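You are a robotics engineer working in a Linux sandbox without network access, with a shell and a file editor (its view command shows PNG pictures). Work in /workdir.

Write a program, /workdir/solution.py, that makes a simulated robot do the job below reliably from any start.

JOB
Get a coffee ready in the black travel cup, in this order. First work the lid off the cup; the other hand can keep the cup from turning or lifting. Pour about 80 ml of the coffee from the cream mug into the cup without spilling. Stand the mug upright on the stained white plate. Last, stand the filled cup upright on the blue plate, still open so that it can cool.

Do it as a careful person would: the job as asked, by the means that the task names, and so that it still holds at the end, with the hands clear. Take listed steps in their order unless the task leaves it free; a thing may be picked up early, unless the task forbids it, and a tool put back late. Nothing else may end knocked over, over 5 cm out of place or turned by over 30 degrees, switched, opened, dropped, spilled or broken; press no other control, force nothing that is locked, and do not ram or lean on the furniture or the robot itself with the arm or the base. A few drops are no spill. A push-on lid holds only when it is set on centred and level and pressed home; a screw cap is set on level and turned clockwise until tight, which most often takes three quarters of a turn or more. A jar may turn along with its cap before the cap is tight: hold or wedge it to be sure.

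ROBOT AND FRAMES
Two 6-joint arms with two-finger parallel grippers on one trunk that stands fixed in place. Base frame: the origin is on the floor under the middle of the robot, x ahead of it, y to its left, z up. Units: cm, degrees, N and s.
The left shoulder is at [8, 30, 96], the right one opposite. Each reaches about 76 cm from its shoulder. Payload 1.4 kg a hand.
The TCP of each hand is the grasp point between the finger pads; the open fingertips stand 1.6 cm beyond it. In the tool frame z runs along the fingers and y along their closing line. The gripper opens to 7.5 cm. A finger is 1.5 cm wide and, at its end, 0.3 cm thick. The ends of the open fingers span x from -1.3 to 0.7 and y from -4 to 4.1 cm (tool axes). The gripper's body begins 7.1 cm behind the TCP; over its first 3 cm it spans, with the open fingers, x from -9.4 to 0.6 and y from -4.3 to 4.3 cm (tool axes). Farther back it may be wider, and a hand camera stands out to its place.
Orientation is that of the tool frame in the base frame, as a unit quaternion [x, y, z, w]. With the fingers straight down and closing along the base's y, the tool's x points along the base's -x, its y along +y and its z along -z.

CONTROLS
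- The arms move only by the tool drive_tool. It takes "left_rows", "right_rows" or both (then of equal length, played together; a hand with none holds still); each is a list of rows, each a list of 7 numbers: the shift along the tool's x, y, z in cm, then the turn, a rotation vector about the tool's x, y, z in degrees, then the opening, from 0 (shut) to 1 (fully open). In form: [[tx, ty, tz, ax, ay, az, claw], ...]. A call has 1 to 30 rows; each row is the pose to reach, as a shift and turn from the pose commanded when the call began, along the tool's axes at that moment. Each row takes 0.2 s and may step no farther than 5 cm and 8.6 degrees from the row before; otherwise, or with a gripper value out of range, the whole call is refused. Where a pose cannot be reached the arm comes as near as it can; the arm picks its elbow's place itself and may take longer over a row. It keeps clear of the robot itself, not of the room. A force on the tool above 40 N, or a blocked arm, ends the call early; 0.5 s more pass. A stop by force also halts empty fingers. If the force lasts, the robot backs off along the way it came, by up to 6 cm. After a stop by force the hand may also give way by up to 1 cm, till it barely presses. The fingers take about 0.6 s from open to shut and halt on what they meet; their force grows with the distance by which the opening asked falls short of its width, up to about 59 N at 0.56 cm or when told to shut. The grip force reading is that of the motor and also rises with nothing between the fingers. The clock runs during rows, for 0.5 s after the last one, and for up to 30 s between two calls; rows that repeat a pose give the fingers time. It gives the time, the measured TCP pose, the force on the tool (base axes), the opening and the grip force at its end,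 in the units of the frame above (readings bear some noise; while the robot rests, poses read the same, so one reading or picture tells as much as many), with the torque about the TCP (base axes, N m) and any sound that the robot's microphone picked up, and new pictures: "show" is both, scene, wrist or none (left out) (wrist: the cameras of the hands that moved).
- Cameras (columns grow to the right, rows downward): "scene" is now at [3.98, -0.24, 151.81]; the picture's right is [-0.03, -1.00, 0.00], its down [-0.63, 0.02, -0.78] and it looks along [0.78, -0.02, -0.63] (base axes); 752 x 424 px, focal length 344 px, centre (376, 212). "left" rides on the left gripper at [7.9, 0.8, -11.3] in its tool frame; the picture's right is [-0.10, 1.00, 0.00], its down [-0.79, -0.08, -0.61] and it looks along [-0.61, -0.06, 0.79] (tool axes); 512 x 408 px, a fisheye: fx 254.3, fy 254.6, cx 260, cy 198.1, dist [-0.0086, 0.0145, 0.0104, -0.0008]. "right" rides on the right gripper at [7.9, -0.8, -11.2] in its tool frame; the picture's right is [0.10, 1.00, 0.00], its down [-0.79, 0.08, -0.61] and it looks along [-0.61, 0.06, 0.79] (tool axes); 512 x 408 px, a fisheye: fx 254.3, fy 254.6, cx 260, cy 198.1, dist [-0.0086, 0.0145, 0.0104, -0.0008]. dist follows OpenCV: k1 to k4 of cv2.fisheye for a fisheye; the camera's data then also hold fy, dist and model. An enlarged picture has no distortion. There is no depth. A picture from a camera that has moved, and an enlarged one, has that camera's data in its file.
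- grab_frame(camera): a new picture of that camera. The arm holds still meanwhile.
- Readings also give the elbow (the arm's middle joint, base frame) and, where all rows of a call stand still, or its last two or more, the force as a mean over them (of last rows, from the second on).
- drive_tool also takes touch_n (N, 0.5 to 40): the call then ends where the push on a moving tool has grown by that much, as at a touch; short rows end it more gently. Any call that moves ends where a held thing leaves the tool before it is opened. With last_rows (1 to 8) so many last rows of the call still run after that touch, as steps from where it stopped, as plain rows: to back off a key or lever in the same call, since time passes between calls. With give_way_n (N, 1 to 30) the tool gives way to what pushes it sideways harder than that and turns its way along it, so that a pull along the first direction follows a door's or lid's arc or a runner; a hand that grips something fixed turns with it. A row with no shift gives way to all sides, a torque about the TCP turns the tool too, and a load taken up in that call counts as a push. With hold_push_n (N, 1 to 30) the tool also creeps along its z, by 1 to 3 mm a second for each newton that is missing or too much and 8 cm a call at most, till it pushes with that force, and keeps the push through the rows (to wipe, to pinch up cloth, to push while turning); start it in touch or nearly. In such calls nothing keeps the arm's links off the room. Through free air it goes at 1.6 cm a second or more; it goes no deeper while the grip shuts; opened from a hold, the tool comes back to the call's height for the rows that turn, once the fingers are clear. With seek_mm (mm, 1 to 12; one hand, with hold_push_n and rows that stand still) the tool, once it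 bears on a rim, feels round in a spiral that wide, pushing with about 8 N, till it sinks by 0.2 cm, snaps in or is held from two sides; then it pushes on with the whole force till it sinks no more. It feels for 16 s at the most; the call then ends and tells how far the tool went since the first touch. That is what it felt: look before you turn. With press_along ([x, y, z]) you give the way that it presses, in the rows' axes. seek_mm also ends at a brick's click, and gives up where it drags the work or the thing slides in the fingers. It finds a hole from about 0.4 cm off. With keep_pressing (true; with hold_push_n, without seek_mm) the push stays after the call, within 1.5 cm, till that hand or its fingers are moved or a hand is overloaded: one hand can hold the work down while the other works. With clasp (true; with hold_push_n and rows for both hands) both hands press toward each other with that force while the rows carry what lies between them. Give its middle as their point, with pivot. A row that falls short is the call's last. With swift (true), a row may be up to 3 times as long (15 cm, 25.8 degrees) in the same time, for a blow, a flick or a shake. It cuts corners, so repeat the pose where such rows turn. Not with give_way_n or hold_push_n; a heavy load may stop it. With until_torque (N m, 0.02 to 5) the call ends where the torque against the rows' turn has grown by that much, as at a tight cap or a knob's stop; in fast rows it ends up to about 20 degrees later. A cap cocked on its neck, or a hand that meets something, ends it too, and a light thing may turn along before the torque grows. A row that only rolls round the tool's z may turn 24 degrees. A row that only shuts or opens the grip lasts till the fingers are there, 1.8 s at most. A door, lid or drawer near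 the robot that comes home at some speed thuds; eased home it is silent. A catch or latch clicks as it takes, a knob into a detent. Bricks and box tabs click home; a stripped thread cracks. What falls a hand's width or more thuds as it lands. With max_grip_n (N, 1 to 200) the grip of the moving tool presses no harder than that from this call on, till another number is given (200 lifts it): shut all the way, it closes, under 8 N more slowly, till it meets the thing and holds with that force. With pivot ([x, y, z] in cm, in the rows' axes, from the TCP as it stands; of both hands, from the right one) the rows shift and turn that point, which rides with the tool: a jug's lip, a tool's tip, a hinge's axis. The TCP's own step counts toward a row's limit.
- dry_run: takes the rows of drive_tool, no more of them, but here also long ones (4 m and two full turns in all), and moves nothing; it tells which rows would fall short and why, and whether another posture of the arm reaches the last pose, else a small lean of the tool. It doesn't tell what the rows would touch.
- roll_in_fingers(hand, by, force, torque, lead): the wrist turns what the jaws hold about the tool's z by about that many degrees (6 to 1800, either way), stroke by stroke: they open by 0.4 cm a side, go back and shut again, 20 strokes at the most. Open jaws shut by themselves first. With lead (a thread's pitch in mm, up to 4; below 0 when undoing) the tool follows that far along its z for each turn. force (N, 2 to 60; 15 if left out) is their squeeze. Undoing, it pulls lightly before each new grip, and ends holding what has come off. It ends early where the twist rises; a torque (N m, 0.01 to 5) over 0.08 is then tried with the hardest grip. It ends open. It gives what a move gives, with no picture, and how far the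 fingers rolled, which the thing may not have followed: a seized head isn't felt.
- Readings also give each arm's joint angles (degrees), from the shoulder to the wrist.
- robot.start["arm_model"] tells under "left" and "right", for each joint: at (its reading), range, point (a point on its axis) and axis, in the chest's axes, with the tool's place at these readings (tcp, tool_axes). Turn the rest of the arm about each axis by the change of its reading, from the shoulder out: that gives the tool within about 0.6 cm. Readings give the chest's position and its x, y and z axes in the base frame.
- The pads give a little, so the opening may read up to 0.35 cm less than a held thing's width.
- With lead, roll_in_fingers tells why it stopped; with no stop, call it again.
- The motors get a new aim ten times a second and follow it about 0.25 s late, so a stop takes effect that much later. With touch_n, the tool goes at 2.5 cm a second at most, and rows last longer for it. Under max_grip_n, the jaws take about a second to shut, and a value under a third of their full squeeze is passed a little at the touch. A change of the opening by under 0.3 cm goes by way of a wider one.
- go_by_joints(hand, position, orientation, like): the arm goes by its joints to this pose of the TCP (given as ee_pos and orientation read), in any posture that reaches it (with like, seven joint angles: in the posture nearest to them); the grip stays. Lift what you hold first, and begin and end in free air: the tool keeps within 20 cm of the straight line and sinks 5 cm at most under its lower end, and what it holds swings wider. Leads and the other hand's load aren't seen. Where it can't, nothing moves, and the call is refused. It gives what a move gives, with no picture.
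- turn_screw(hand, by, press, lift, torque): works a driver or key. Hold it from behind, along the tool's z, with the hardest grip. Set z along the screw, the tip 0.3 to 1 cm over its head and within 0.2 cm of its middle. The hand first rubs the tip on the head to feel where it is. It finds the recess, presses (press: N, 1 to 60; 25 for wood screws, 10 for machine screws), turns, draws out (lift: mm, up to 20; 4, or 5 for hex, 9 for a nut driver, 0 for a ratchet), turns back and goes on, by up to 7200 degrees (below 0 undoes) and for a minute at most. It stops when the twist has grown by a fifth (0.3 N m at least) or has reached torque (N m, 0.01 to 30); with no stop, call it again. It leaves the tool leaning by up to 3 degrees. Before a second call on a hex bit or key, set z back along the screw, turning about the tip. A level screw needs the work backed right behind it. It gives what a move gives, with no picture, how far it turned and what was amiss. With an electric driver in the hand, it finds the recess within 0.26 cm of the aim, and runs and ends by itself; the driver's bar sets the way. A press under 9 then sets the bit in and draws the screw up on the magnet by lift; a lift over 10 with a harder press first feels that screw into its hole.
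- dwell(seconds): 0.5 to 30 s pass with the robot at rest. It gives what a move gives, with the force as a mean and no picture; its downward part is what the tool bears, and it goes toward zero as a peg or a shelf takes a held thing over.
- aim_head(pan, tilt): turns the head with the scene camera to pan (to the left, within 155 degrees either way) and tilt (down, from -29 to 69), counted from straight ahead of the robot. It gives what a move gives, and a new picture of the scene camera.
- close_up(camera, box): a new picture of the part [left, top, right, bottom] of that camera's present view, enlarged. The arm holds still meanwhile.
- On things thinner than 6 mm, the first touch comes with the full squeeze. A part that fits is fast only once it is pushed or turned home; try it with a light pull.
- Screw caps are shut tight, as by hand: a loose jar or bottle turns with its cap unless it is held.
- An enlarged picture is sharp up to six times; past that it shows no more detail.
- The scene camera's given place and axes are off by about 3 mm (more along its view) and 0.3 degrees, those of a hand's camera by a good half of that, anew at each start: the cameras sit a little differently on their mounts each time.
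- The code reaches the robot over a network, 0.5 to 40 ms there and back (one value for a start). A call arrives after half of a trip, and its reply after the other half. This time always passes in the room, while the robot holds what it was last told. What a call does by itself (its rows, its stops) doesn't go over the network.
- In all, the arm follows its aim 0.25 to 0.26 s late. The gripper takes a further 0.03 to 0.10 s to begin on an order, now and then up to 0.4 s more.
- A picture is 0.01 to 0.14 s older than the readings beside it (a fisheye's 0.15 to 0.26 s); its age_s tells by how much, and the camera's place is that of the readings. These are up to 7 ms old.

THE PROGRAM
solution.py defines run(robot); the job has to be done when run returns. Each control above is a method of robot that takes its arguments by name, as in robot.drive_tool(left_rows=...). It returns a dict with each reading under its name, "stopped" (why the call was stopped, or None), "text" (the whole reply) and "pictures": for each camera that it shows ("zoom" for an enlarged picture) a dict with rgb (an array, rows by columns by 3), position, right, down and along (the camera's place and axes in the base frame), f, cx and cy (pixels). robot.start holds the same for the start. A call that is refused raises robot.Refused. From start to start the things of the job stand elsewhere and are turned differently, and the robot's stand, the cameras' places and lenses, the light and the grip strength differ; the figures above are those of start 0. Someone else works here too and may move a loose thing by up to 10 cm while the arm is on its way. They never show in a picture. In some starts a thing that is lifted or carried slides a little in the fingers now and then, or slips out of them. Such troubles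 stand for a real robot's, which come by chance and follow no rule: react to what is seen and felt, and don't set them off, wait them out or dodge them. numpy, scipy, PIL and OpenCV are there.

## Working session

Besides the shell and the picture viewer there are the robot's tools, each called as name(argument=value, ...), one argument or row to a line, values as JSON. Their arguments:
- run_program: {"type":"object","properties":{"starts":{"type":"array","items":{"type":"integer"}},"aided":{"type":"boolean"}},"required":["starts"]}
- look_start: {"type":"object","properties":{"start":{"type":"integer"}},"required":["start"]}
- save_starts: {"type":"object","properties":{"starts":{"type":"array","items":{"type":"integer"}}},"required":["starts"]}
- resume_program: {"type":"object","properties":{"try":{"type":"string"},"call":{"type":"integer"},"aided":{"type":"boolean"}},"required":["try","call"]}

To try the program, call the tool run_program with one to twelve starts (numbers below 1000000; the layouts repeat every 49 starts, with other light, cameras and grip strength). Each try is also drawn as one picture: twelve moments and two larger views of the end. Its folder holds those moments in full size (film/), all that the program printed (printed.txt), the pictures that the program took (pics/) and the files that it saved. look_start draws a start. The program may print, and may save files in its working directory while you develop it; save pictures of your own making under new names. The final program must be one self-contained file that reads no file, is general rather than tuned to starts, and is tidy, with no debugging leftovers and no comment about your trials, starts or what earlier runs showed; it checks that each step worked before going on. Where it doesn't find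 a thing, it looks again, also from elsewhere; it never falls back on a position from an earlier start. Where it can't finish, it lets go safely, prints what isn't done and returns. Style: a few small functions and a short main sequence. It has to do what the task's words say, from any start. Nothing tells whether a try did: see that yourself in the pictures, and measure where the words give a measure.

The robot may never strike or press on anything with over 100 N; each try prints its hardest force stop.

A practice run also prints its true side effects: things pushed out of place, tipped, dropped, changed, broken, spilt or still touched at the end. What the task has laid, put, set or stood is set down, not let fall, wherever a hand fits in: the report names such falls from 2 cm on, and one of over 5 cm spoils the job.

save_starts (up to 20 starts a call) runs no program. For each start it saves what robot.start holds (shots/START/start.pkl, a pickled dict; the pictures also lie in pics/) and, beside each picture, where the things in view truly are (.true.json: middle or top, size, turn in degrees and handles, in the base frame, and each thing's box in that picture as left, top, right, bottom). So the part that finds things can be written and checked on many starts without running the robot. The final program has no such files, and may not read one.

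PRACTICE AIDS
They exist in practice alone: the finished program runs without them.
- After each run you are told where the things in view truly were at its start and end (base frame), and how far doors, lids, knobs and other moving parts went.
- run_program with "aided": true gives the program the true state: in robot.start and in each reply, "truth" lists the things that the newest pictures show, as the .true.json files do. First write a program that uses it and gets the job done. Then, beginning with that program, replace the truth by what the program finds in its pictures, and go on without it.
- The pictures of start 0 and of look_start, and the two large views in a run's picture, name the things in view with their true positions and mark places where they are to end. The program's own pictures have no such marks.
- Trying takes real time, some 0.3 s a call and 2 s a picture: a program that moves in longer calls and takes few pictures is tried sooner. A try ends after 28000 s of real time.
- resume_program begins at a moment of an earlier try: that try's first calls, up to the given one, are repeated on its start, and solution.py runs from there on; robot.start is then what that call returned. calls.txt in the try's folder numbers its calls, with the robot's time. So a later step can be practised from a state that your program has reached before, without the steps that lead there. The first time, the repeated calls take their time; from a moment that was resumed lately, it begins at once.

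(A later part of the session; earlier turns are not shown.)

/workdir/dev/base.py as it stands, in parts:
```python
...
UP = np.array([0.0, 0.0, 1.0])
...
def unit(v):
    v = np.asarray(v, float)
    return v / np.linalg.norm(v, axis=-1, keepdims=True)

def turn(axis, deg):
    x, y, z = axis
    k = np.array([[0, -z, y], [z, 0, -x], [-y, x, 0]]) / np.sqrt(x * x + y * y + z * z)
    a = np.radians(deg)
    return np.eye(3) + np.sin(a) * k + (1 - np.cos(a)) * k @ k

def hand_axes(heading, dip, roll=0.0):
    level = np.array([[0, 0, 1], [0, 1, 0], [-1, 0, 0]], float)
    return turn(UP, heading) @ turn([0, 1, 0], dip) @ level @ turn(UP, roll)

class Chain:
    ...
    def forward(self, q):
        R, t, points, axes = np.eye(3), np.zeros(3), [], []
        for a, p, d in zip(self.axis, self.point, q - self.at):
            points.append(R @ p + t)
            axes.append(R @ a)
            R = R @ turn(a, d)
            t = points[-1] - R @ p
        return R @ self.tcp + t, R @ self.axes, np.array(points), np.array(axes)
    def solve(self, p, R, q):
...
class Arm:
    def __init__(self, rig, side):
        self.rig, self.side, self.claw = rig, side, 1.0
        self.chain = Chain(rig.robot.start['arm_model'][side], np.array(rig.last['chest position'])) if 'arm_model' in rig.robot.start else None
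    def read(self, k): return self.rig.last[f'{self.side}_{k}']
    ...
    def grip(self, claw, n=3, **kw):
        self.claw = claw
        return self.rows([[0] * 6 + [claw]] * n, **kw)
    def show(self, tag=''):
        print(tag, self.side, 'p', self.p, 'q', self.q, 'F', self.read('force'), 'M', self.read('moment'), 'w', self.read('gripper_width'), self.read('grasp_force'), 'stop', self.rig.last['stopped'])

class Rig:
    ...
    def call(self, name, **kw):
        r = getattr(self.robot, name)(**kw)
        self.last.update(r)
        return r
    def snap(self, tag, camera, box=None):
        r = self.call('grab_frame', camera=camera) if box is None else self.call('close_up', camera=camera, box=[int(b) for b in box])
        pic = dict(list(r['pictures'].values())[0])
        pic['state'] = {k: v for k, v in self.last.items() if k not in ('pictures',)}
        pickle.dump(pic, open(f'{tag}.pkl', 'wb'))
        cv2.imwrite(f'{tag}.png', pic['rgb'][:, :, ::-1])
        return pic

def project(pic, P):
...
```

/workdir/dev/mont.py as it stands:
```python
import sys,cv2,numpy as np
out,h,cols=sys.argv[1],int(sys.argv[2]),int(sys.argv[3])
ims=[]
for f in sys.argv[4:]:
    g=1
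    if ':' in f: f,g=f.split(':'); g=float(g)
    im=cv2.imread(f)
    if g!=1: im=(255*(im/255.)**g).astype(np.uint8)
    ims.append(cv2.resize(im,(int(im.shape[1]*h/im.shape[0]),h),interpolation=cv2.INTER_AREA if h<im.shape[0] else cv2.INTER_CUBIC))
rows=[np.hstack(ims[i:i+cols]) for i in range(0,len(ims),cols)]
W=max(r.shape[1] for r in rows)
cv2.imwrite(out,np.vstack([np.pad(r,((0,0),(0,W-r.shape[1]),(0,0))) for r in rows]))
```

View /workdir/pics/m.png

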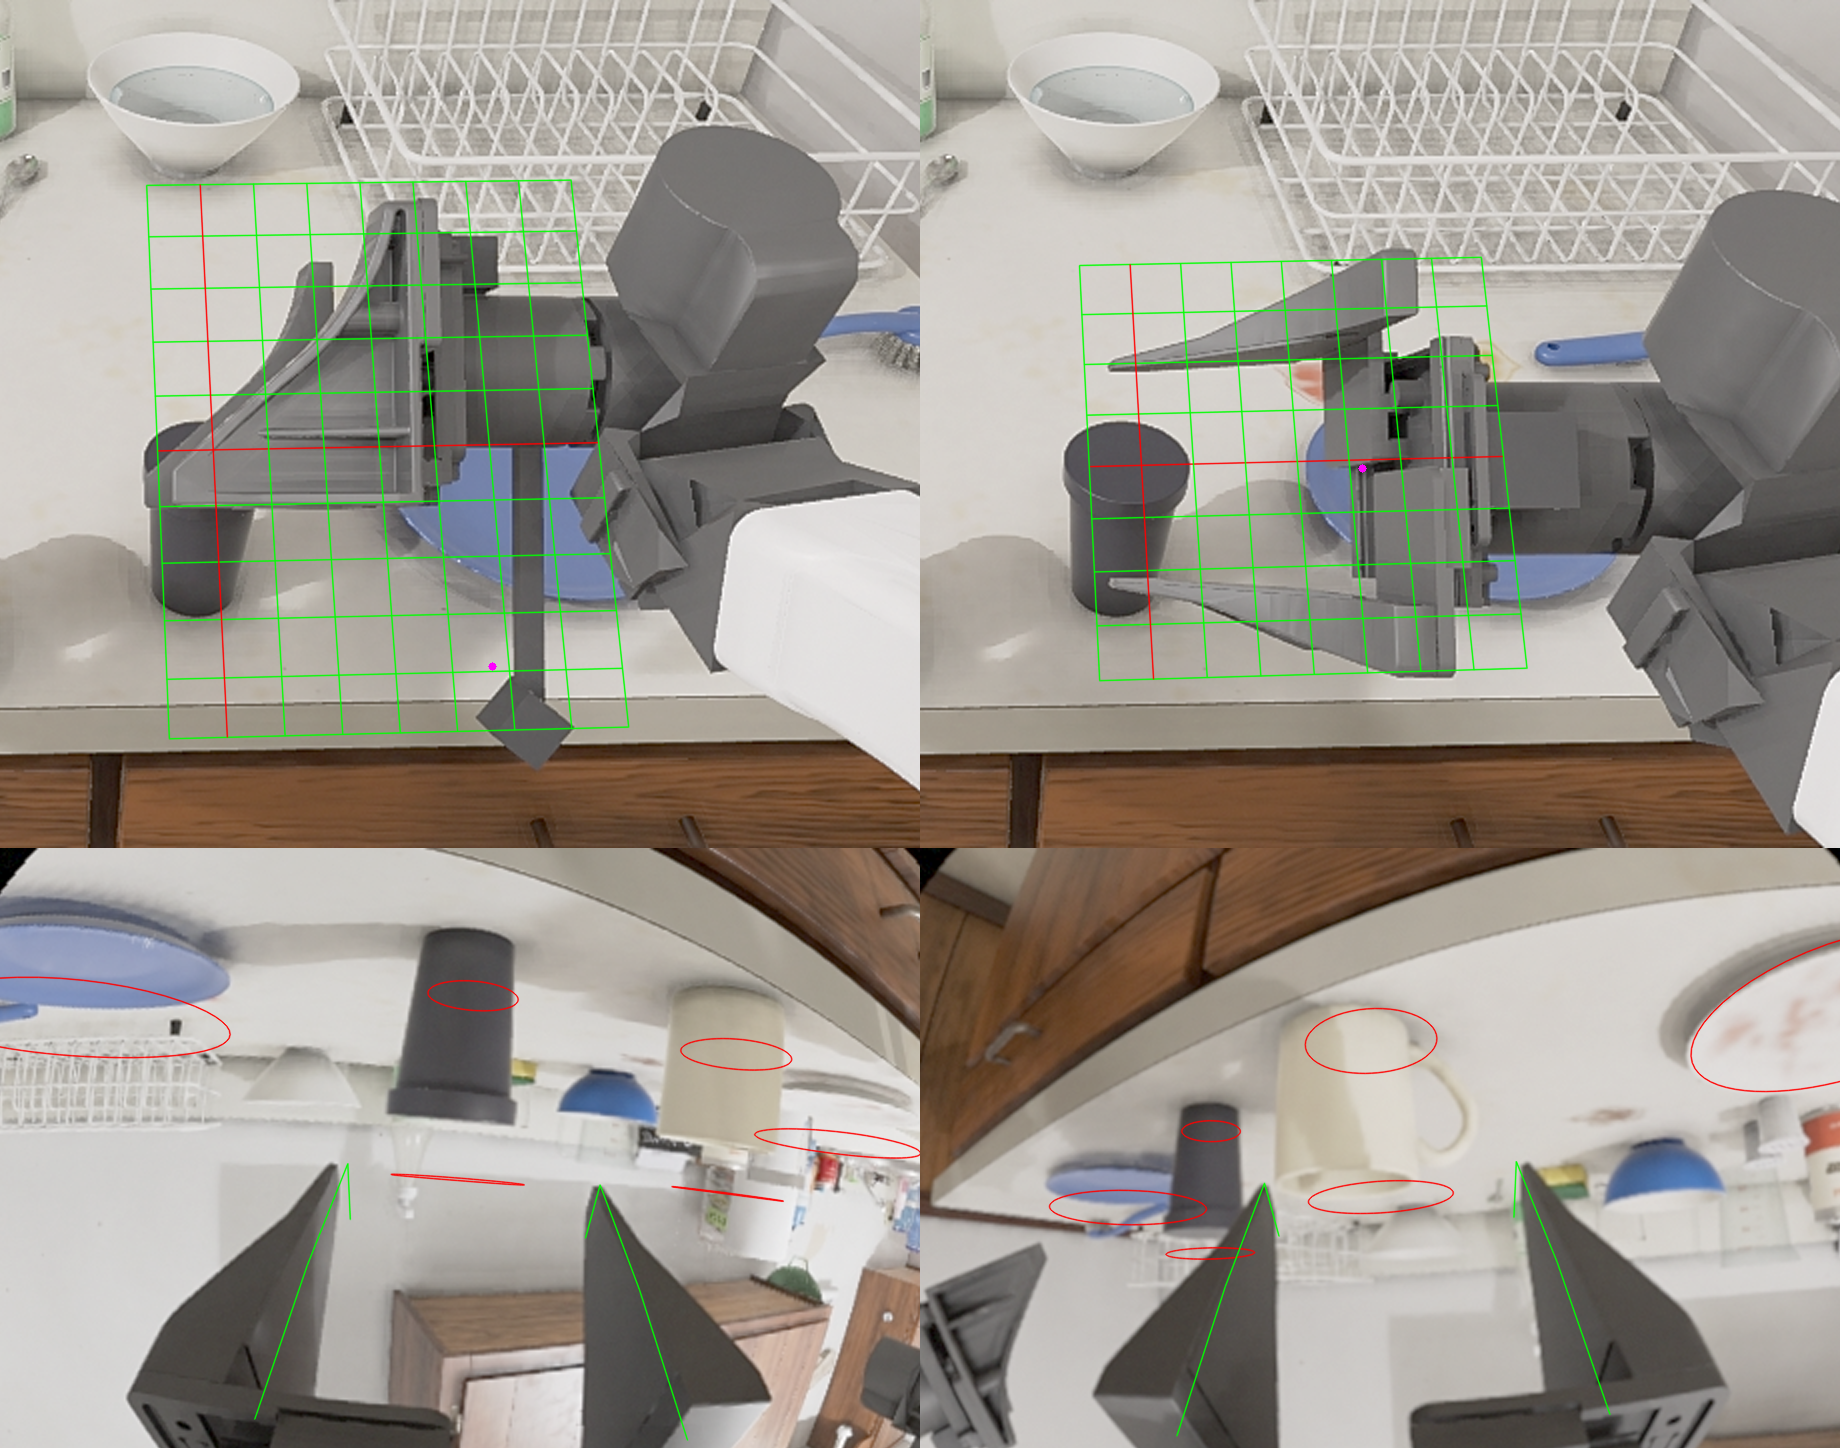

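```bash
cd /workdir && cat > dev/fit.py <<'EOF'
LIDDED = np.array([(0, 0), (2.3, 0), (2.5, 0.2), (3.15, 8.9), (3.6, 8.9), (3.6, 10.3), (0, 10.3)])
CUP = np.array([(0, 0), (2.3, 0), (2.5, 0.2), (3.25, 10.0), (0, 10.0)])
MUG = np.array([(0, 0), (3.2, 0), (3.7, 0.35), (3.9, 1.0), (3.9, 9.35), (3.75, 9.5), (0, 9.5)])

def outline(profile, eye, gap=0.35):
    far, bearing = np.hypot(*eye[:2]), np.arctan2(eye[1], eye[0])
    along = np.diff(profile, axis=0)
    normal = unit(along[:, ::-1] * [1, -1])
    rows = []
    for k, ((r, z), (nr, nz)) in enumerate(zip(profile[:-1], normal)):
        c = (r - nz * (eye[2] - z) / nr) / far if abs(nr) > 1e-6 else 9
        if abs(c) < 1:
            n = int(np.linalg.norm(along[k]) / gap)
            rows += [(*(profile[k] + along[k] * (i + 0.5) / n), s * np.arccos(c), nr, nz) for i in range(n) for s in (-1, 1)]
        if k and normal[k - 1, 0] * nz - normal[k - 1, 1] * nr > 0:
            for a in np.arange(-np.pi, np.pi, gap / r):
                sight = np.array([far * np.cos(a) - r, eye[2] - z])
                f0, f1 = normal[k - 1] @ sight, normal[k] @ sight
                if f0 * f1 < 0:
                    rows.append((r, z, a, *unit(abs(f1) * normal[k - 1] + abs(f0) * normal[k])))
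    r, z, a, nr, nz = np.array(rows).T
    c, s = np.cos(a + bearing), np.sin(a + bearing)
    P, N = np.c_[r * c, r * s, z], np.c_[nr * c, nr * s, nz]
    ray = P[:, None] + unit(eye - P)[:, None] * np.arange(-6, 6, 0.3)[:, None]
    covered = np.hypot(ray[..., 0], ray[..., 1]) < np.interp(ray[..., 2], profile[1:-1, 1], profile[1:-1, 0], 0, 0) - 0.05
    keep = ~covered.any(1)
    return P[keep], N[keep]

def sample(img, uv):
    uv = np.float32(uv)
    return cv2.remap(img, uv[..., 0], uv[..., 1], cv2.INTER_LINEAR, borderMode=cv2.BORDER_REPLICATE)

def logs(pic):
    return np.log(cv2.GaussianBlur(np.float32(pic['rgb']), (0, 0), 0.8) + 12)
def darkness(pic):
    return -np.sqrt(cv2.GaussianBlur(np.float32(pic['rgb']), (0, 0), 0.8).mean(2)) / 8
def creaminess(pic):
    L = logs(pic)
    return (L[..., 1] - L[..., 2]) * 6

def fit(pic, img, profile, p, R, spread=(3, 6), reaches=(12, 8, 5, 3, 3), hidden=None):
    p0, R0 = np.array(p, float), R
    p = p0
    prior = np.r_[np.ones(3) / spread[0], np.ones(3) / np.radians(spread[1])]
    for reach in reaches:
        P, N = outline(profile, R.T @ (pic['position'] - p))
        P, N = P @ R.T, N @ R.T
        if hidden is not None:
            k = ~hidden(p + P)
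            P, N = P[k], N[k]
        uv = project(pic, p + P)
        D = np.stack([project(pic, p + P + 0.01 * e) - uv for e in np.eye(3)], -1) / 0.01
        t = np.einsum('nij,nj->ni', D, np.cross(N, p + P - pic['position']))
        n = unit(t[:, ::-1] * [1, -1])
        g = np.einsum('ni,nij->nj', n, D)
        flip = np.sign((g * N).sum(1))[:, None]
        n, g = n * flip, g * flip
        steps = np.arange(-reach - 1, reach + 1.01, 0.5)
        line = sample(img, uv[:, None] - 0.5 + n[:, None] * steps[:, None])
        drop = line[:, :-4] - line[:, 4:]
        best = drop.argmax(1)
        near = np.abs(np.arange(drop.shape[1]) - best[:, None]) <= 3
        wts = np.clip(drop - 0.5 * drop.max(1, keepdims=True), 1e-9, None) * near
        off = (wts * steps[2:-2]).sum(1) / wts.sum(1)
        strength = drop.max(1)
        inside = (uv > 3).all(1) & (uv < np.array(img.shape[1::-1]) - 3).all(1)
        w0 = np.clip(strength / 0.15, 0, 1) * inside
        J = np.c_[g, np.cross(P, g)]
        x0 = np.r_[p - p0, Rot.from_matrix(R @ R0.T).as_rotvec()]
        d = np.zeros(6)
        for scale in (reach, reach / 2, reach / 3, reach / 4, reach / 4):
            w = 0.4 * w0 / (1 + ((off - J @ d) / scale) ** 2)
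            d = np.linalg.lstsq(np.vstack([J * w[:, None], np.diag(prior)]), np.r_[off * w, -prior * x0], rcond=None)[0]
        p, R = p + d[:3], Rot.from_rotvec(d[3:]).as_matrix() @ R
    res = off - J @ d
    good = (np.abs(res) < 1.2) & (w0 > 0.4)
    return p, R, good.sum() / max(1, inside.sum()), dict(uv=uv, n=n, off=off, res=res, good=good, P=P @ R, scale=np.linalg.norm(g, axis=1))

def draw_fit(pic, info, z=2, gamma=0.6, crop=True):
    im = (255 * (pic['rgb'][:, :, ::-1] / 255.) ** gamma).astype(np.uint8)
    im = cv2.resize(im, None, fx=z, fy=z, interpolation=cv2.INTER_CUBIC)
    for u, ok in zip(info['uv'], info['good']):
        cv2.circle(im, tuple(np.int32((u * z - 0.5) * 16).tolist()), 20, (0, 255, 0) if ok else (0, 0, 255), -1, cv2.LINE_AA, 4)
    if crop:
        c = (info['uv'].min(0) + info['uv'].max(0)) / 2 * z; h = np.ptp(info['uv'], axis=0).max() * z * 1.3
        im = cv2.resize(cv2.getRectSubPix(im, (int(h), int(h)), tuple(map(float, c))), (480, 480), interpolation=cv2.INTER_AREA)
    return im
EOF
cat > dev/a2.py <<'EOF'
exec(open('/workdir/dev/base.py').read()); exec(open('/workdir/dev/fit.py').read())
np.set_printoptions(precision=2,suppress=True,linewidth=150)
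import time
D='runs/002_start0/'
outs=[]
for t,prof,f,c,sp,re in [('cup',LIDDED,darkness,[61.1,-11.5,91.4],(1,0.3),(20,12,6,3,3)),('mug',MUG,creaminess,[57.5,6.4,91.4],(1,0.3),(20,12,6,4,4)),('r1',LIDDED,darkness,[61.1,-11.5,94.4],(3,6),(15,12,6,3,3)),('l1',MUG,creaminess,[57.,5,91.8],(3,6),(12,8,6,3,3)),('r1',MUG,creaminess,[57.5,6.,94.4],(3,6),(12,8,6,3,3))]:
    pic=pickle.load(open(D+t+'.pkl','rb'))
    t0=time.time()
    p,R,q,info=fit(pic,f(pic),prof,c,np.eye(3),sp,re)
    print(t,p,np.degrees(R[:2,2]),q,time.time()-t0)
    z=info['P'][:,2]; e=info['res']/info['scale']
    if t in('cup','mug'):
      for lo,hi in [(-1,.1),(.1,.5),(.5,1.2),(1.2,3),(3,6),(6,8.7),(8.7,9.1),(9.1,9.42),(9.42,10.1),(10.1,11)]:
        k=(z>lo)&(z<=hi)
        if k.any(): print('   ',lo,hi,k.sum(),round(np.median(e[k]),3))
    outs.append(draw_fit(pic,info))
    if t=='mug':
        cr=creaminess(pic); outs.append(cv2.resize(cv2.cvtColor(np.uint8(np.clip(cr*110,0,255))[:,164:588],cv2.COLOR_GRAY2BGR),(480,480)))
cv2.imwrite('pics/m.png',np.vstack([np.hstack(outs[:3]),np.hstack(outs[3:])]))
EOF
python3 dev/a2.py
```

```text
cup [ 60.02 -11.33  92.09] [ 0.01 -0.06] 0.7719298245614035 0.03656625747680664
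    0.1 0.5 22 0.009
    0.5 1.2 4 -0.0
    1.2 3 10 0.005
    3 6 16 0.007
    6 8.7 8 0.011
    8.7 9.1 14 -0.094
    9.42 10.1 4 -0.071
    10.1 11 36 -0.002
mug [57.05  6.51 91.13] [-0.  0.] 0.10256410256410256 0.027040481567382812
    0.1 0.5 24 0.032
    0.5 1.2 12 -0.029
    1.2 3 10 0.006
    3 6 16 -0.02
    6 8.7 14 0.006
    8.7 9.1 2 0.09
    9.1 9.42 28 0.043
    9.42 10.1 11 -0.013
r1 [ 59.16 -12.77  92.36] [ 0.46 -0.63] 0.3130434782608696 0.026917219161987305
l1 [56.91  5.02 90.29] [-0.68 -1.75] 0.8888888888888888 0.025038957595825195
r1 [56.99  4.41 93.28] [ 1.55 -1.17] 0.20909090909090908 0.023969650268554688
```

View /workdir/pics/m.png

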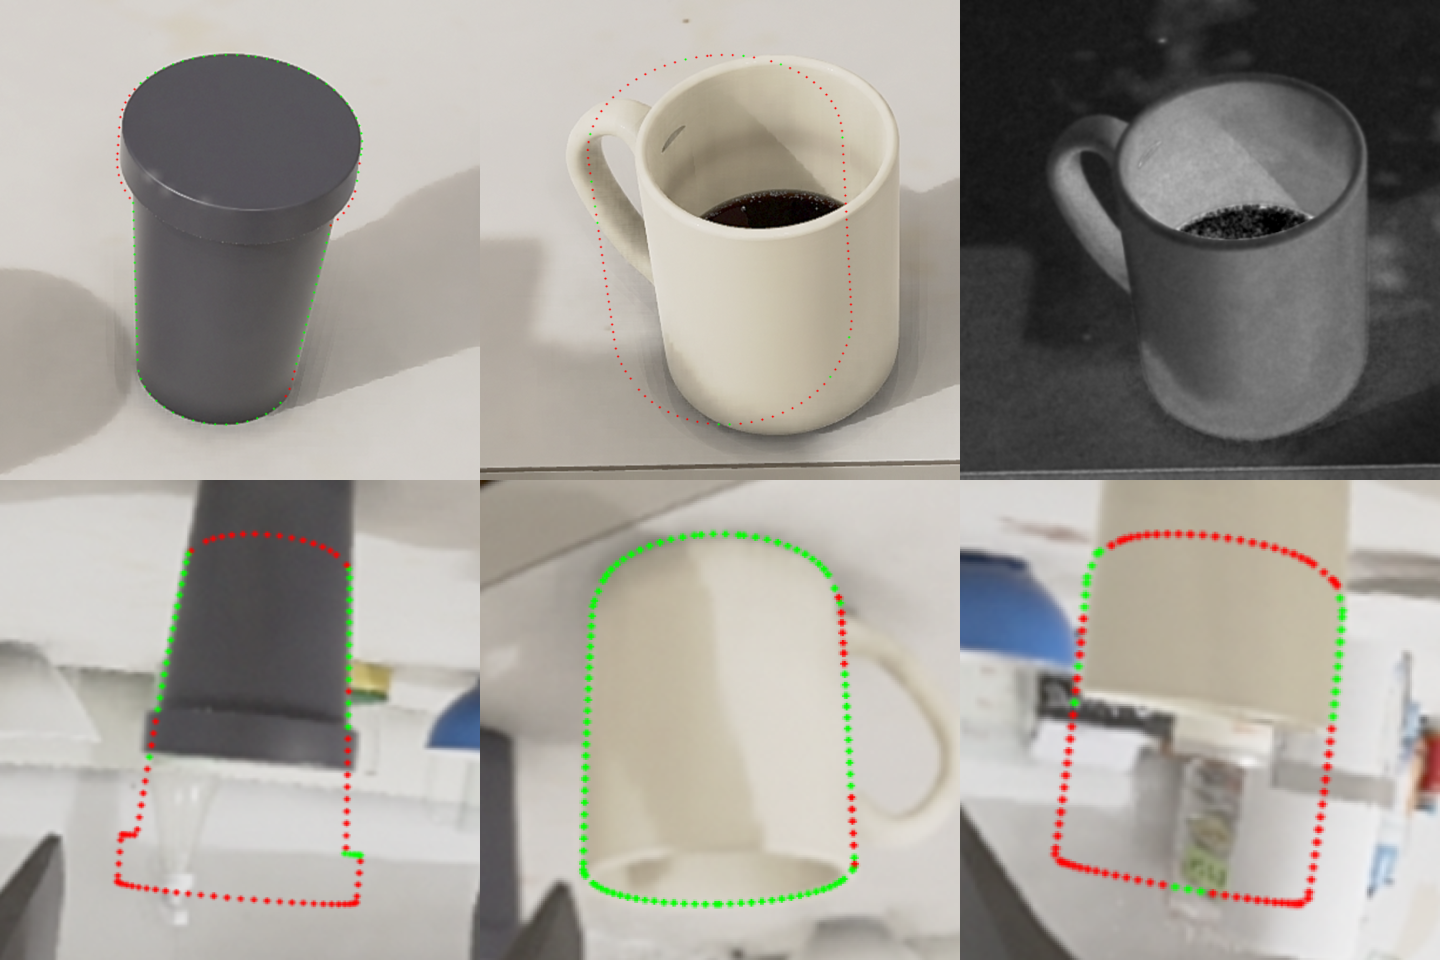

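```bash
cd /workdir && cat > dev/a3.py <<'EOF'
exec(open('/workdir/dev/base.py').read())
np.set_printoptions(precision=0,suppress=True,linewidth=150)
s=pickle.load(open('shots/0/start.pkl','rb'))
ch={k:Chain(s['arm_model'][k],np.array(s['chest position'])) for k in ('left','right')}
def ok(side,p,R,seeds):
    for q0 in seeds:
        q=ch[side].solve(np.array(p,float),R,q0)
        if q is not None and (q>ch[side].lo+5).all() and (q<ch[side].hi-5).all() and q[2]>12: return q
for dip in (35,42):
  print('right camera-up dip',dip)
  for y in (-15,-5,5):
    o=[]
    for x in (40,46,52,56,60,64):
        hs=[h for h in range(50,150,5) if ok('right',[x,y,95.4],hand_axes(h,dip,180),[[10,40,70,50,40,105]]) is not None]
        o.append((x,(min(hs),max(hs)) if hs else None))
    print(y,o)
for dip in (15,25,35):
  print('left lid dip',dip)
  for y in (-15,-10,-5,5):
    o=[]
    for x in (40,46,52,56,60,64):
        hs=[h for h in range(-130,0,5) if ok('left',[x,y,101],hand_axes(h,dip,0),[[30,30,70,10,90,0]]) is not None]
        o.append((x,(min(hs),max(hs)) if hs else None))
    print(y,o)
print(ok('right',[52,-5,95.4],hand_axes(90,40,180),[[10,40,70,50,40,105]]))
# counter edge, wall
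def ground(p,u,v,z):
    d=p['along']+p['right']*(u-p['cx'])/p['f']+p['down']*(v-p['cy'])/p['f']; return p['position']+d*(z-p['position'][2])/d[2]
np.set_printoptions(precision=1)
p=s['pictures']['scene']
for u,v in ((376,290.5),(260,292),(706,283),(612,185),(380,132),(60,249)): print(ground(p,u,v,91.4))
EOF
python3 dev/a3.py
```

```text
right camera-up dip 35
-15 [(40, (80, 105)), (46, (80, 100)), (52, (80, 95)), (56, (80, 90)), (60, (80, 85)), (64, None)]
-5 [(40, (95, 115)), (46, (90, 110)), (52, (90, 100)), (56, (90, 95)), (60, None), (64, None)]
5 [(40, (105, 120)), (46, (105, 110)), (52, (100, 100)), (56, None), (60, None), (64, None)]
right camera-up dip 42
-15 [(40, (75, 110)), (46, (75, 100)), (52, (75, 95)), (56, (75, 90)), (60, (75, 80)), (64, None)]
-5 [(40, (95, 120)), (46, (90, 110)), (52, (90, 100)), (56, (90, 95)), (60, (85, 85)), (64, None)]
5 [(40, (105, 120)), (46, (100, 110)), (52, (100, 100)), (56, None), (60, None), (64, None)]
left lid dip 15
-15 [(40, (-120, -5)), (46, (-110, -5)), (52, (-95, -5)), (56, (-85, -5)), (60, (-70, -10)), (64, None)]
-10 [(40, (-120, -5)), (46, (-110, -5)), (52, (-100, -5)), (56, (-90, -5)), (60, (-80, -5)), (64, (-65, -5))]
-5 [(40, (-115, -5)), (46, (-110, -5)), (52, (-100, -5)), (56, (-95, -5)), (60, (-85, -5)), (64, (-70, -5))]
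5 [(40, (-105, -5)), (46, (-100, -5)), (52, (-95, -5)), (56, (-90, -5)), (60, (-85, -5)), (64, (-75, -5))]
left lid dip 25
-15 [(40, (-115, -5)), (46, (-100, -5)), (52, (-85, -5)), (56, (-70, -15)), (60, None), (64, None)]
-10 [(40, (-115, -5)), (46, (-105, -5)), (52, (-90, -5)), (56, (-80, -5)), (60, (-65, -10)), (64, None)]
-5 [(40, (-115, -5)), (46, (-105, -5)), (52, (-95, -5)), (56, (-85, -5)), (60, (-75, -5)), (64, (-55, -5))]
5 [(40, (-110, -5)), (46, (-100, -5)), (52, (-95, -5)), (56, (-90, -5)), (60, (-80, -5)), (64, (-70, -5))]
left lid dip 35
-15 [(40, (-105, -5)), (46, (-90, -5)), (52, (-65, -25)), (56, None), (60, None), (64, None)]
-10 [(40, (-115, -5)), (46, (-100, -5)), (52, (-80, -5)), (56, (-60, -15)), (60, None), (64, None)]
-5 [(40, (-115, -5)), (46, (-105, -5)), (52, (-85, -5)), (56, (-75, -5)), (60, (-55, -15)), (64, None)]
5 [(40, (-110, -5)), (46, (-100, -5)), (52, (-90, -5)), (56, (-80, -5)), (60, (-70, -5)), (64, (-50, -5))]
[ 12.  44.  70.  52.  41. 108.]
[51.8 -1.5 91.4]
[52.1 23.7 91.4]
[ 51.9 -75.1  91.4]
[ 90.5 -75.9  91.4]
[129.4  -5.2  91.4]
[66.7 76.1 91.4]
```

```bash
cd /workdir && cat >> dev/fit.py <<'EOF'

def edges_in(pic, profile, p, R, hidden=None, gap=0.35):
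    P, N = outline(profile, R.T @ (pic['position'] - p), gap)
    P, N = P @ R.T, N @ R.T
    if hidden is not None:
        k = ~hidden(p + P)
        P, N = P[k], N[k]
    uv = project(pic, p + P)
    return uv, unit(project(pic, p + P + 0.01 * N) - uv)

def rays(pic, uv):
    uv = np.asarray(uv, float)
    x, y = (uv[..., 0] - pic['cx']) / pic['f'], (uv[..., 1] - pic['cy']) / pic.get('fy', pic['f'])
    z = np.ones_like(x)
    if pic.get('model') == 'fisheye':
        d = np.hypot(x, y) + 1e-9
        t = np.linspace(0, 1.5, 600)
        k = pic['dist']
        z = d / np.tan(np.interp(d, t * (1 + k[0] * t**2 + k[1] * t**4 + k[2] * t**6 + k[3] * t**8), t))
    return unit(x[..., None] * pic['right'] + y[..., None] * pic['down'] + z[..., None] * pic['along'])

def coarse(pic, img, profile, p, R, span=50, swing=True):
    eye, best = pic['position'], (-1e9,)
    mid = p + R[:, 2] * profile[-1, 1] / 2
    s = np.arange(-span, span + 1, 3)
    shifts = np.stack(np.meshgrid(s, s), -1).reshape(-1, 1, 2)
    for k in (0.88, 0.94, 1, 1.06, 1.12):
        pk = p + (mid - eye) * (k - 1)
        uv, n = edges_in(pic, profile, pk, R, gap=0.5)
        score = np.clip(sample(img, uv - 3 * n + shifts) - sample(img, uv + 3 * n + shifts), -0.2, 0.3).mean(1)
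        if score.max() > best[0]:
            best = score.max(), pk, shifts[score.argmax(), 0]
    a, b = unit(mid - eye), rays(pic, project(pic, mid) + best[2])
    Q = Rot.from_rotvec(np.cross(a, b)).as_matrix()
    return eye + Q @ (best[1] - eye), Q @ R if swing else R

def in_hand(X, width, m=0.3):
    x, y, z = X[..., 0], np.abs(X[..., 1]), X[..., 2]
    back = 1.6 - z
    finger = (back > -m) & (z > -7.6) & (x < 0.7 + m) & (x > -0.6 - back * 0.98 - m) & (y > width / 2 - m) & (y < width / 2 + 0.3 + back * 0.47 + m)
    body = (z < -6.8) & (z > -10) & (x < 0.7 + m) & (x > -9.4 - m) & (y < 5 + m)
    wrist = (z <= -10) & (z > -22) & (np.hypot(x + 4.4, y) < 3.4 + m)
    stalk = (np.hypot(y, z + 12.6) < 1.4 + m) & (x > -2) & (x < 10.7 + m)
    return finger | body | wrist | stalk

def hidden_by(eye, hands):
    def hidden(P):
        line = P[:, None] + unit(eye - P)[:, None] * np.minimum(np.arange(0, 30, 0.3)[None, :, None], np.linalg.norm(eye - P, axis=1)[:, None, None] - 3)
        return np.any([in_hand((line - p) @ R, w).any(1) for p, R, w in hands], 0)
    return hidden
EOF
sed -i 's/(3.15, 8.9), (3.6, 8.9), (3.6, 10.3), (0, 10.3)/(3.19, 8.9), (3.58, 8.9), (3.58, 10.3), (0, 10.3)/; s/(2.3, 0), (2.5, 0.2)/(2.35, 0), (2.53, 0.2)/' dev/fit.py
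cat > dev/mot.py <<'EOF'
def follow(a, poses, step=2.5, dstep=7.0, **kw):
    p0, R0 = a.p, a.R
    dense, (p1, R1) = [], (p0, R0)
    for p, R in poses:
        p = np.asarray(p, float)
        w = Rot.from_matrix(R1.T @ R).as_rotvec()
        n = int(max(1, np.ceil(max(np.linalg.norm(p - p1) / step, np.degrees(np.linalg.norm(w)) / dstep))))
        dense += [(p1 + (p - p1) * k / n, R1 @ Rot.from_rotvec(w * k / n).as_matrix()) for k in range(1, n + 1)]
        p1, R1 = p, R
    while dense:
        rows = []
        for p, R in dense[:30]:
            w = Rot.from_matrix(R0.T @ R).as_rotvec(degrees=True)
            if np.linalg.norm(w) > 160: break
            rows.append([*(R0.T @ (p - p0)), *w, a.claw])
        r = a.rows(rows, **kw)
        note = [l for l in r['text'].split('\n') if not l.startswith(('t:', 'left_', 'right_', 'chest', 'head')) and 'joints allow' not in l]
        if note: print('   note:', note)
        if r['stopped']: return r['stopped']
        p0, R0 = dense[len(rows) - 1]
        dense = dense[len(rows):]

def swing(a, p, R, seed=None):
    q1 = a.chain.solve(np.array(p, float), R, a.q if seed is None else seed)
    q0 = a.q
    n = int(np.abs(q1 - q0).max() / 5) + 2
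    return follow(a, [a.chain.forward(q0 + (q1 - q0) * k / n)[:2] for k in range(1, n + 1)], 4, 8)

def settle(a, p, R, tries=3, tol=0.12, **kw):
    for _ in range(tries):
        follow(a, [(p, R)], **kw)
        e = a.R.T @ (p - a.p)
        print('   settle', e, Rot.from_matrix(a.R.T @ R).as_rotvec(degrees=True))
        if np.abs(e).max() < tol: break

def see(a, tag, profile, feat, p, R=np.eye(3), span=50):
    g = a.rig
    pic = g.snap(tag, a.side)
    img = feat(pic)
    hid = hidden_by(pic['position'], [(b.p, b.R, b.read('gripper_width')) for b in (g.left, g.right)])
    p, R = coarse(pic, img, profile, np.array(p, float), R, span)
    p, R, q, info = fit(pic, img, profile, p, R, reaches=(8, 5, 3, 3), hidden=hid)
    cv2.imwrite(tag + '_fit.png', draw_fit(pic, info, crop=False))
    print(tag, 'seen', p, np.degrees(R[:2, 2]), round(q, 2))
    tilt = np.cross(UP, R[:, 2])
    return p, Rot.from_rotvec(tilt).as_matrix()

def zoom(g, tag, P, half=8):
    sc = g.scene
    u, v = project(sc, P); h = half * sc['f'] / np.linalg.norm(P - sc['position'])
    return g.snap(tag, 'scene', [u - h, v - h, u + h, v + h])

def truth(g, name):
    for t in g.last.get('truth', []):
        if t['name'] == name: return t
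def tshow(g, *names):
    for n in names:
        t = truth(g, n)
        print('   T', n, t and (t['centre'], t['yaw'], t['tilt']))
EOF
python3 - <<'EOF'
import pickle
s=pickle.load(open('/workdir/shots/0/start.pkl','rb'))
b=open('/workdir/dev/base.py').read()
b=b.replace("Chain(rig.robot.start['arm_model'][side], np.array(rig.last['chest position'])) if 'arm_model' in rig.robot.start else None","Chain(rig.robot.start.get('arm_model', MODEL)[side], np.array(rig.last['chest position']))")
open('/workdir/dev/base.py','w').write(b+'\nMODEL = '+repr(s['arm_model'])+'\n')
EOF
cat > dev/e2.py <<'EOF'
def run(robot):
    np.set_printoptions(precision=2, suppress=True)
    g = Rig(robot); L, Rt = g.left, g.right
    g.scene = g.call('aim_head', pan=0, tilt=48)['pictures']['scene']
    cup = np.array(truth(g, 'travel cup')['centre']) - [0, 0, 5]
    for a, s in ((L, 1), (Rt, -1)):
        follow(a, [(a.p + [-2, 0, 11], a.R), ([32, 30 * s, 112], hand_axes(0, 50))])
    A = hand_axes(100, 42, 180); back = turn(UP, 100)[:, 0]
    swing(Rt, cup - 8 * back + [0, 0, 16], A, [10, 40, 70, 50, 40, 105]); Rt.show('flip')
    follow(Rt, [(cup - 8 * back + [0, 0, 7], A)]); Rt.show('pre')
    p, Q = see(Rt, 'r1', LIDDED, darkness, cup)
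    settle(Rt, p + Q @ (-6 * back + [0, 0, 5]), Q @ A)
    p, Q = see(Rt, 'r2', LIDDED, darkness, p, Q, 12)
    settle(Rt, p + Q @ (0.5 * back + [0, 0, 5]), Q @ A, step=1)
    p, Q = see(Rt, 'r3', LIDDED, darkness, p, Q, 12)
    Rt.grip(0, max_grip_n=30); Rt.show('grip')
    zoom(g, 'z1', cup + [0, 0, 6], 10); tshow(g, 'travel cup', 'travel cup lid')
    g.snap('r4', 'right')
    B = hand_axes(-65, 25); back = turn(UP, -65)[:, 0]
    swing(L, cup - 8 * back + [0, 0, 18], B)
    follow(L, [(cup - 8 * back + [0, 0, 11], B)]); L.show('pre')
    p, Q = see(L, 'l1', LIDDED, darkness, cup)
    settle(L, p + Q @ (-6 * back + [0, 0, 10]), Q @ B)
    p, Q = see(L, 'l2', LIDDED, darkness, p, Q, 12)
    g.snap('s1', 'scene')
EOF
cat dev/base.py dev/fit.py dev/mot.py dev/e2.py > solution.py
```

```text
(no output)
```

run_program(
  starts=[5],
  aided=true,
)

```text
start 5: the program crashed; ended at 7 s after 3 calls; force stops 0; side effects: none; picture: runs/003_start5/film.png
truly, at the start (base frame, cm): travel cup middle [45.2, -1.3, 96.4], turned -41.0 degrees; mug middle [55.9, 12.0, 96.1], turned -148.0 degrees; side plate middle [49.2, 30.7, 92.4], turned -83.0 degrees; side plate middle [47.0, -39.5, 92.4], turned 126.0 degrees; utensil drawer middle [57.6, 26.5, 75.9], slid to 0.0 (shut 0.0, open 38.0); travel cup lid middle [45.2, -1.3, 101.0], turned -41.0 degrees; coffee drawer middle [57.6, -38.5, 75.9], slid to 0.0 (shut 0.0, open 38.0); coffee pod middle [66.5, 35.5, 93.6], turned -90.0 degrees; coffee pod middle [74.0, 35.5, 93.6], turned -50.0 degrees
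truly, at the end (base frame, cm): travel cup middle [45.2, -1.3, 96.4], turned -41.0 degrees; mug middle [55.9, 12.0, 96.1], turned -148.0 degrees; side plate middle [49.2, 30.7, 92.4], turned -83.0 degrees; side plate middle [47.0, -39.5, 92.4], turned 126.0 degrees; travel cup lid middle [45.2, -1.3, 101.0], turned -41.0 degrees; coffee pod middle [66.5, 35.5, 93.6], turned -90.0 degrees; utensil drawer middle [57.6, 26.5, 75.9], slid to 0.0 (shut 0.0, open 38.0); can lid middle [73.0, 44.0, 102.4], turned -90.0 degrees; coffee drawer middle [57.6, -38.5, 75.9], slid to 0.0 (shut 0.0, open 38.0)
truly, parts that move: utensil drawer slides from 0 (shut) to 380 (open) mm: 0 at the start, 0 to 0 on the way, 0 at the end; coffee drawer slides from 0 (shut) to 380 (open) mm: 0 at the start, 0 to 0 on the way, 0 at the end
Traceback (most recent call last):
  File "solution.py", line 310, in run
    swing(Rt, cup - 8 * back + [0, 0, 16], A, [10, 40, 70, 50, 40, 105]); Rt.show('flip')
    ~~~~~^^^^^^^^^^^^^^^^^^^^^^^^^^^^^^^^^^^^^^^^^^^^^^^^^^^^^^^^^^^^^^^
  File "solution.py", line 268, in swing
    n = int(np.abs(q1 - q0).max() / 5) + 2
                   ~~~^~~~
TypeError: unsupported operand type(s) for -: 'NoneType' and 'float'
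```

```bash
cd /workdir && sed -i 's/A = hand_axes(100, 42, 180); back = turn(UP, 100)/A = hand_axes(95, 42, 180); back = turn(UP, 95)/; s/cup - 8 \* back + \[0, 0, 16\], A/cup - 9 * back + [0, 0, 10], A/' dev/e2.py && cat dev/base.py dev/fit.py dev/mot.py dev/e2.py > solution.py && python3 -c "
exec(open('solution.py').read())
c=Chain(MODEL['right'],np.array([0,0,96.]))
A = hand_axes(95, 42, 180); back = turn(UP, 95)[:,0]; cup=np.array([45.2,-1.3,91.4])
for d,h in((9,10),(0,5)): print(c.solve(cup-d*back+[0,0,h],A,[10, 40, 70, 50, 40, 105]))"
```

```text
[ 6.18645615 32.57277522 74.81310555 71.28901576 42.01953078 91.78461344]
[ 18.38066692  33.35435755  85.67081262  46.57005152  43.69666743
 109.56432954]
```

run_program(
  starts=[5],
  aided=true,
)

```text
start 5: the program ran to its end; ended at 26 s after 24 calls; force stops 0; side effects: travel cup is still touched; picture: runs/004_start5/film.png
truly, at the start (base frame, cm): travel cup middle [45.2, -1.3, 96.4], turned -41.0 degrees; mug middle [55.9, 12.0, 96.1], turned -148.0 degrees; side plate middle [49.2, 30.7, 92.4], turned -83.0 degrees; side plate middle [47.0, -39.5, 92.4], turned 126.0 degrees; utensil drawer middle [57.6, 26.5, 75.9], slid to 0.0 (shut 0.0, open 38.0); travel cup lid middle [45.2, -1.3, 101.0], turned -41.0 degrees; coffee drawer middle [57.6, -38.5, 75.9], slid to 0.0 (shut 0.0, open 38.0); coffee pod middle [66.5, 35.5, 93.6], turned -90.0 degrees; coffee pod middle [74.0, 35.5, 93.6], turned -50.0 degrees
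truly, at the end (base frame, cm): travel cup middle [44.9, -1.3, 96.4], turned -40.0 degrees; mug middle [55.9, 12.0, 96.1], turned -148.0 degrees; side plate middle [49.2, 30.7, 92.4], turned -83.0 degrees; side plate middle [47.0, -39.5, 92.4], turned 126.0 degrees; travel cup lid middle [44.9, -1.3, 101.0], turned -40.0 degrees; utensil drawer middle [57.6, 26.5, 75.9], slid to 0.0 (shut 0.0, open 38.0); coffee pod middle [66.5, 35.5, 93.6], turned -90.0 degrees; cereal bowl middle [79.0, 24.0, 94.8], turned -90.0 degrees; coffee drawer middle [57.6, -38.5, 75.9], slid to 0.0 (shut 0.0, open 38.0); sponge middle [88.0, 11.0, 93.0]
truly, parts that move: utensil drawer slides from 0 (shut) to 380 (open) mm: 0 at the start, 0 to 0 on the way, 0 at the end; coffee drawer slides from 0 (shut) to 380 (open) mm: 0 at the start, 0 to 0 on the way, 0 at the end
flip right p [ 46.1  -10.44 102.51] q [ 6.  31.7 73.4 72.1 42.4 91.2] F [-6.7, 0.8, -2.6] M [-0.11, -0.08, 0.04] w 7.5 0.1 stop None
pre right p [46.08 -9.12 98.72] q [ 7.8 33.  80.1 63.2 42.3 94. ] F [3.0, -0.9, 1.8] M [-0.07, 0.02, 0.01] w 7.5 0.0 stop None
r1 seen [45.05 -1.06 91.56] [-2.3  -1.21] 0.71
   settle [ 0.64 -0.   -0.6 ] [-0.97 -0.14 -1.26]
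   settle [-0.06  0.05 -0.05] [ 0.13 -0.25 -0.13]
r2 seen [45.02 -1.33 92.31] [-2.59 -1.66] 0.68
   settle [ 0.14  0.34 -0.05] [-0.94 -0.44 -0.41]
   settle [-0.12 -0.21  0.05] [ 0.52 -0.15  0.26]
   settle [-0.09 -0.12  0.07] [0.46 0.1  0.15]
r3 seen [45.09 -1.05 91.94] [-1.86 -3.03] 0.83
grip right p [44.76 -0.98 97.34] q [ 18.9  30.4  89.1  42.3  43.4 110.5] F [0.2, -0.4, -0.4] M [0.12, -0.03, 0.08] w 5.81 27.5 stop None
   T travel cup ([44.9, -1.3, 96.4], -40.0, 0)
   T travel cup lid ([44.9, -1.3, 101.0], -40.0, 0)
pre left p [ 41.85   5.82 102.55] q [ 21.8  -0.8 115.8   7.5  51.3 -22. ] F [0.7, 0.4, 2.3] M [0.08, 0.04, -0.01] w 7.49 0.1 stop None
l1 seen [45.59 -1.9  92.11] [-2.76 -0.52] 0.72
   settle [-0.51  0.24  0.14] [-0.76 -0.55  0.74]
   settle [-0.27  0.19 -0.05] [-0.12 -0.36  0.26]
   settle [ 0.18 -0.07 -0.1 ] [ 0.01  0.26 -0.11]
l2 seen [45.45 -1.89 92.65] [-2.52 -0.57] 0.71
```

```bash
cd /workdir/runs/004_start5 && python3 ../../dev/mont.py /workdir/pics/m.png 440 3 r1_fit.png r3_fit.png l2_fit.png z1.png:0.6 s1.png; tail -3 calls.txt
```

```text
22 25.8 s drive_tool
23 25.8 s grab_frame
24 26.0 s grab_frame
```

View /workdir/pics/m.png

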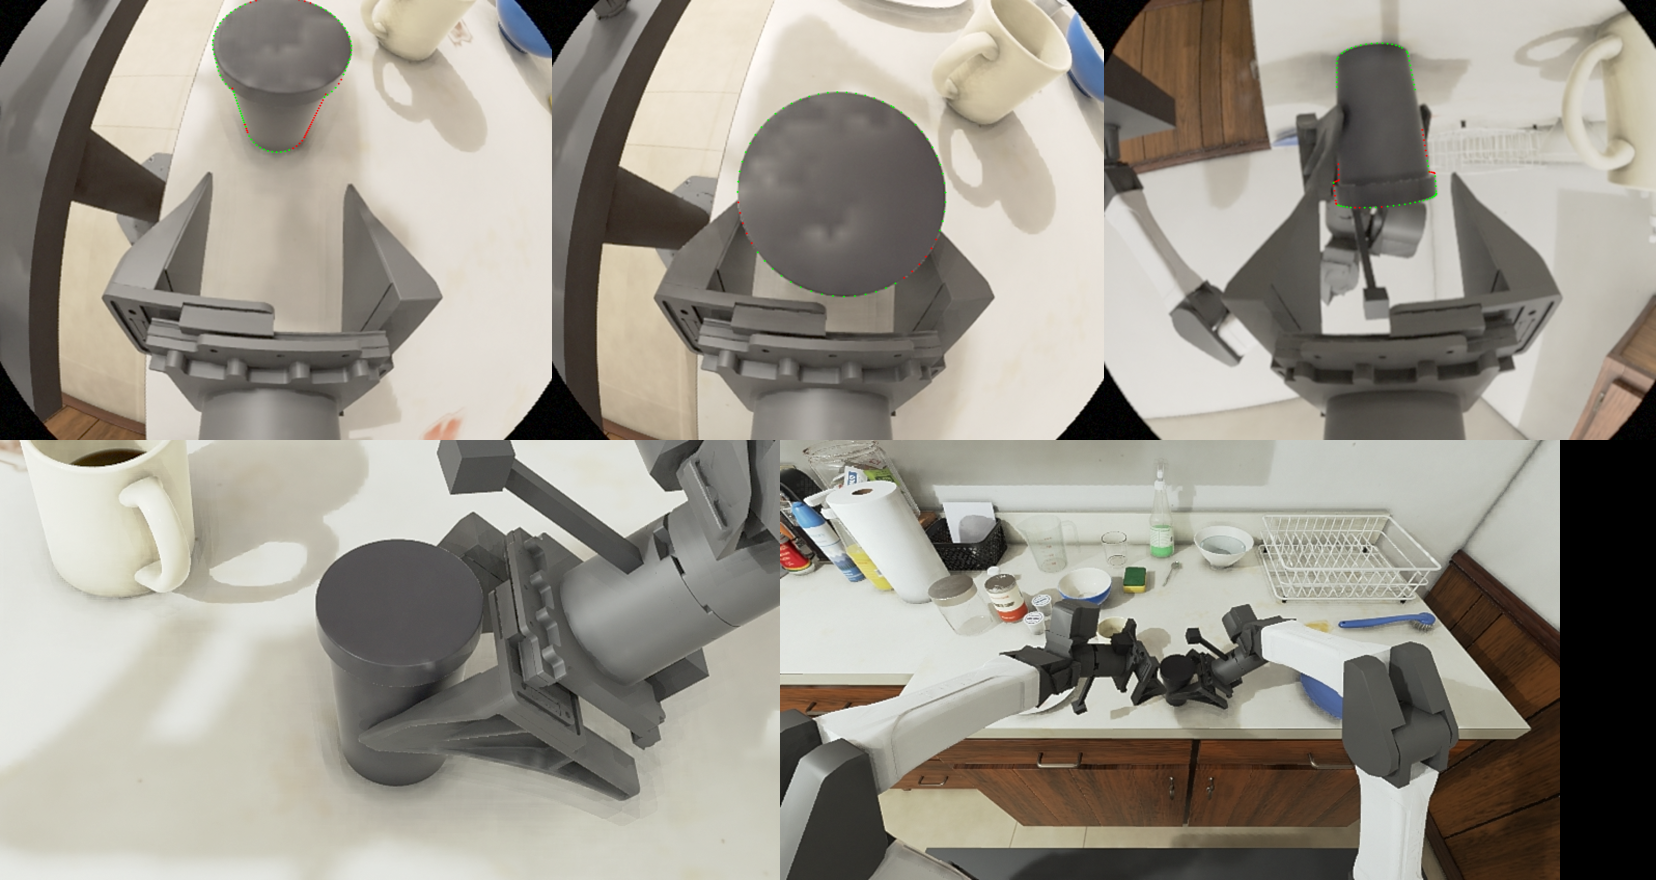

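```bash
cd /workdir && cat > dev/e3.py <<'EOF'
def run(robot):
    np.set_printoptions(precision=2, suppress=True)
    g = Rig(robot); L, Rt = g.left, g.right
    g.scene = robot.start['pictures']['scene']; Rt.claw = 0
    cup = np.array([44.9, -1.3, 91.4])
    B = hand_axes(-65, 25); back = turn(UP, -65)[:, 0]
    p, Q = see(L, 'l2', LIDDED, darkness, cup)
    settle(L, p + Q @ (-4 * back + [0, 0, 9.8]), Q @ B)
    settle(L, p + Q @ (-0.3 * back + [0, 0, 9.8]), Q @ B, step=0.7, tries=2); L.show('at')
    g.snap('l3', 'left')
    zoom(g, 'z1', cup + [0, 0, 8], 10); tshow(g, 'travel cup', 'travel cup lid')
    Rt.grip(0, max_grip_n=45); Rt.show('grip')
    L.grip(0, max_grip_n=45); L.show('grip')
    for k in range(8):
        follow(L, [(L.p + [0, 0, 0.4], L.R)]); L.show('pull'); Rt.show('    ')
        zoom(g, f'p{k}', cup + [0, 0, 8], 10); tshow(g, 'travel cup', 'travel cup lid')
EOF
cat dev/base.py dev/fit.py dev/mot.py dev/e3.py > solution.py
```

```text
(no output)
```

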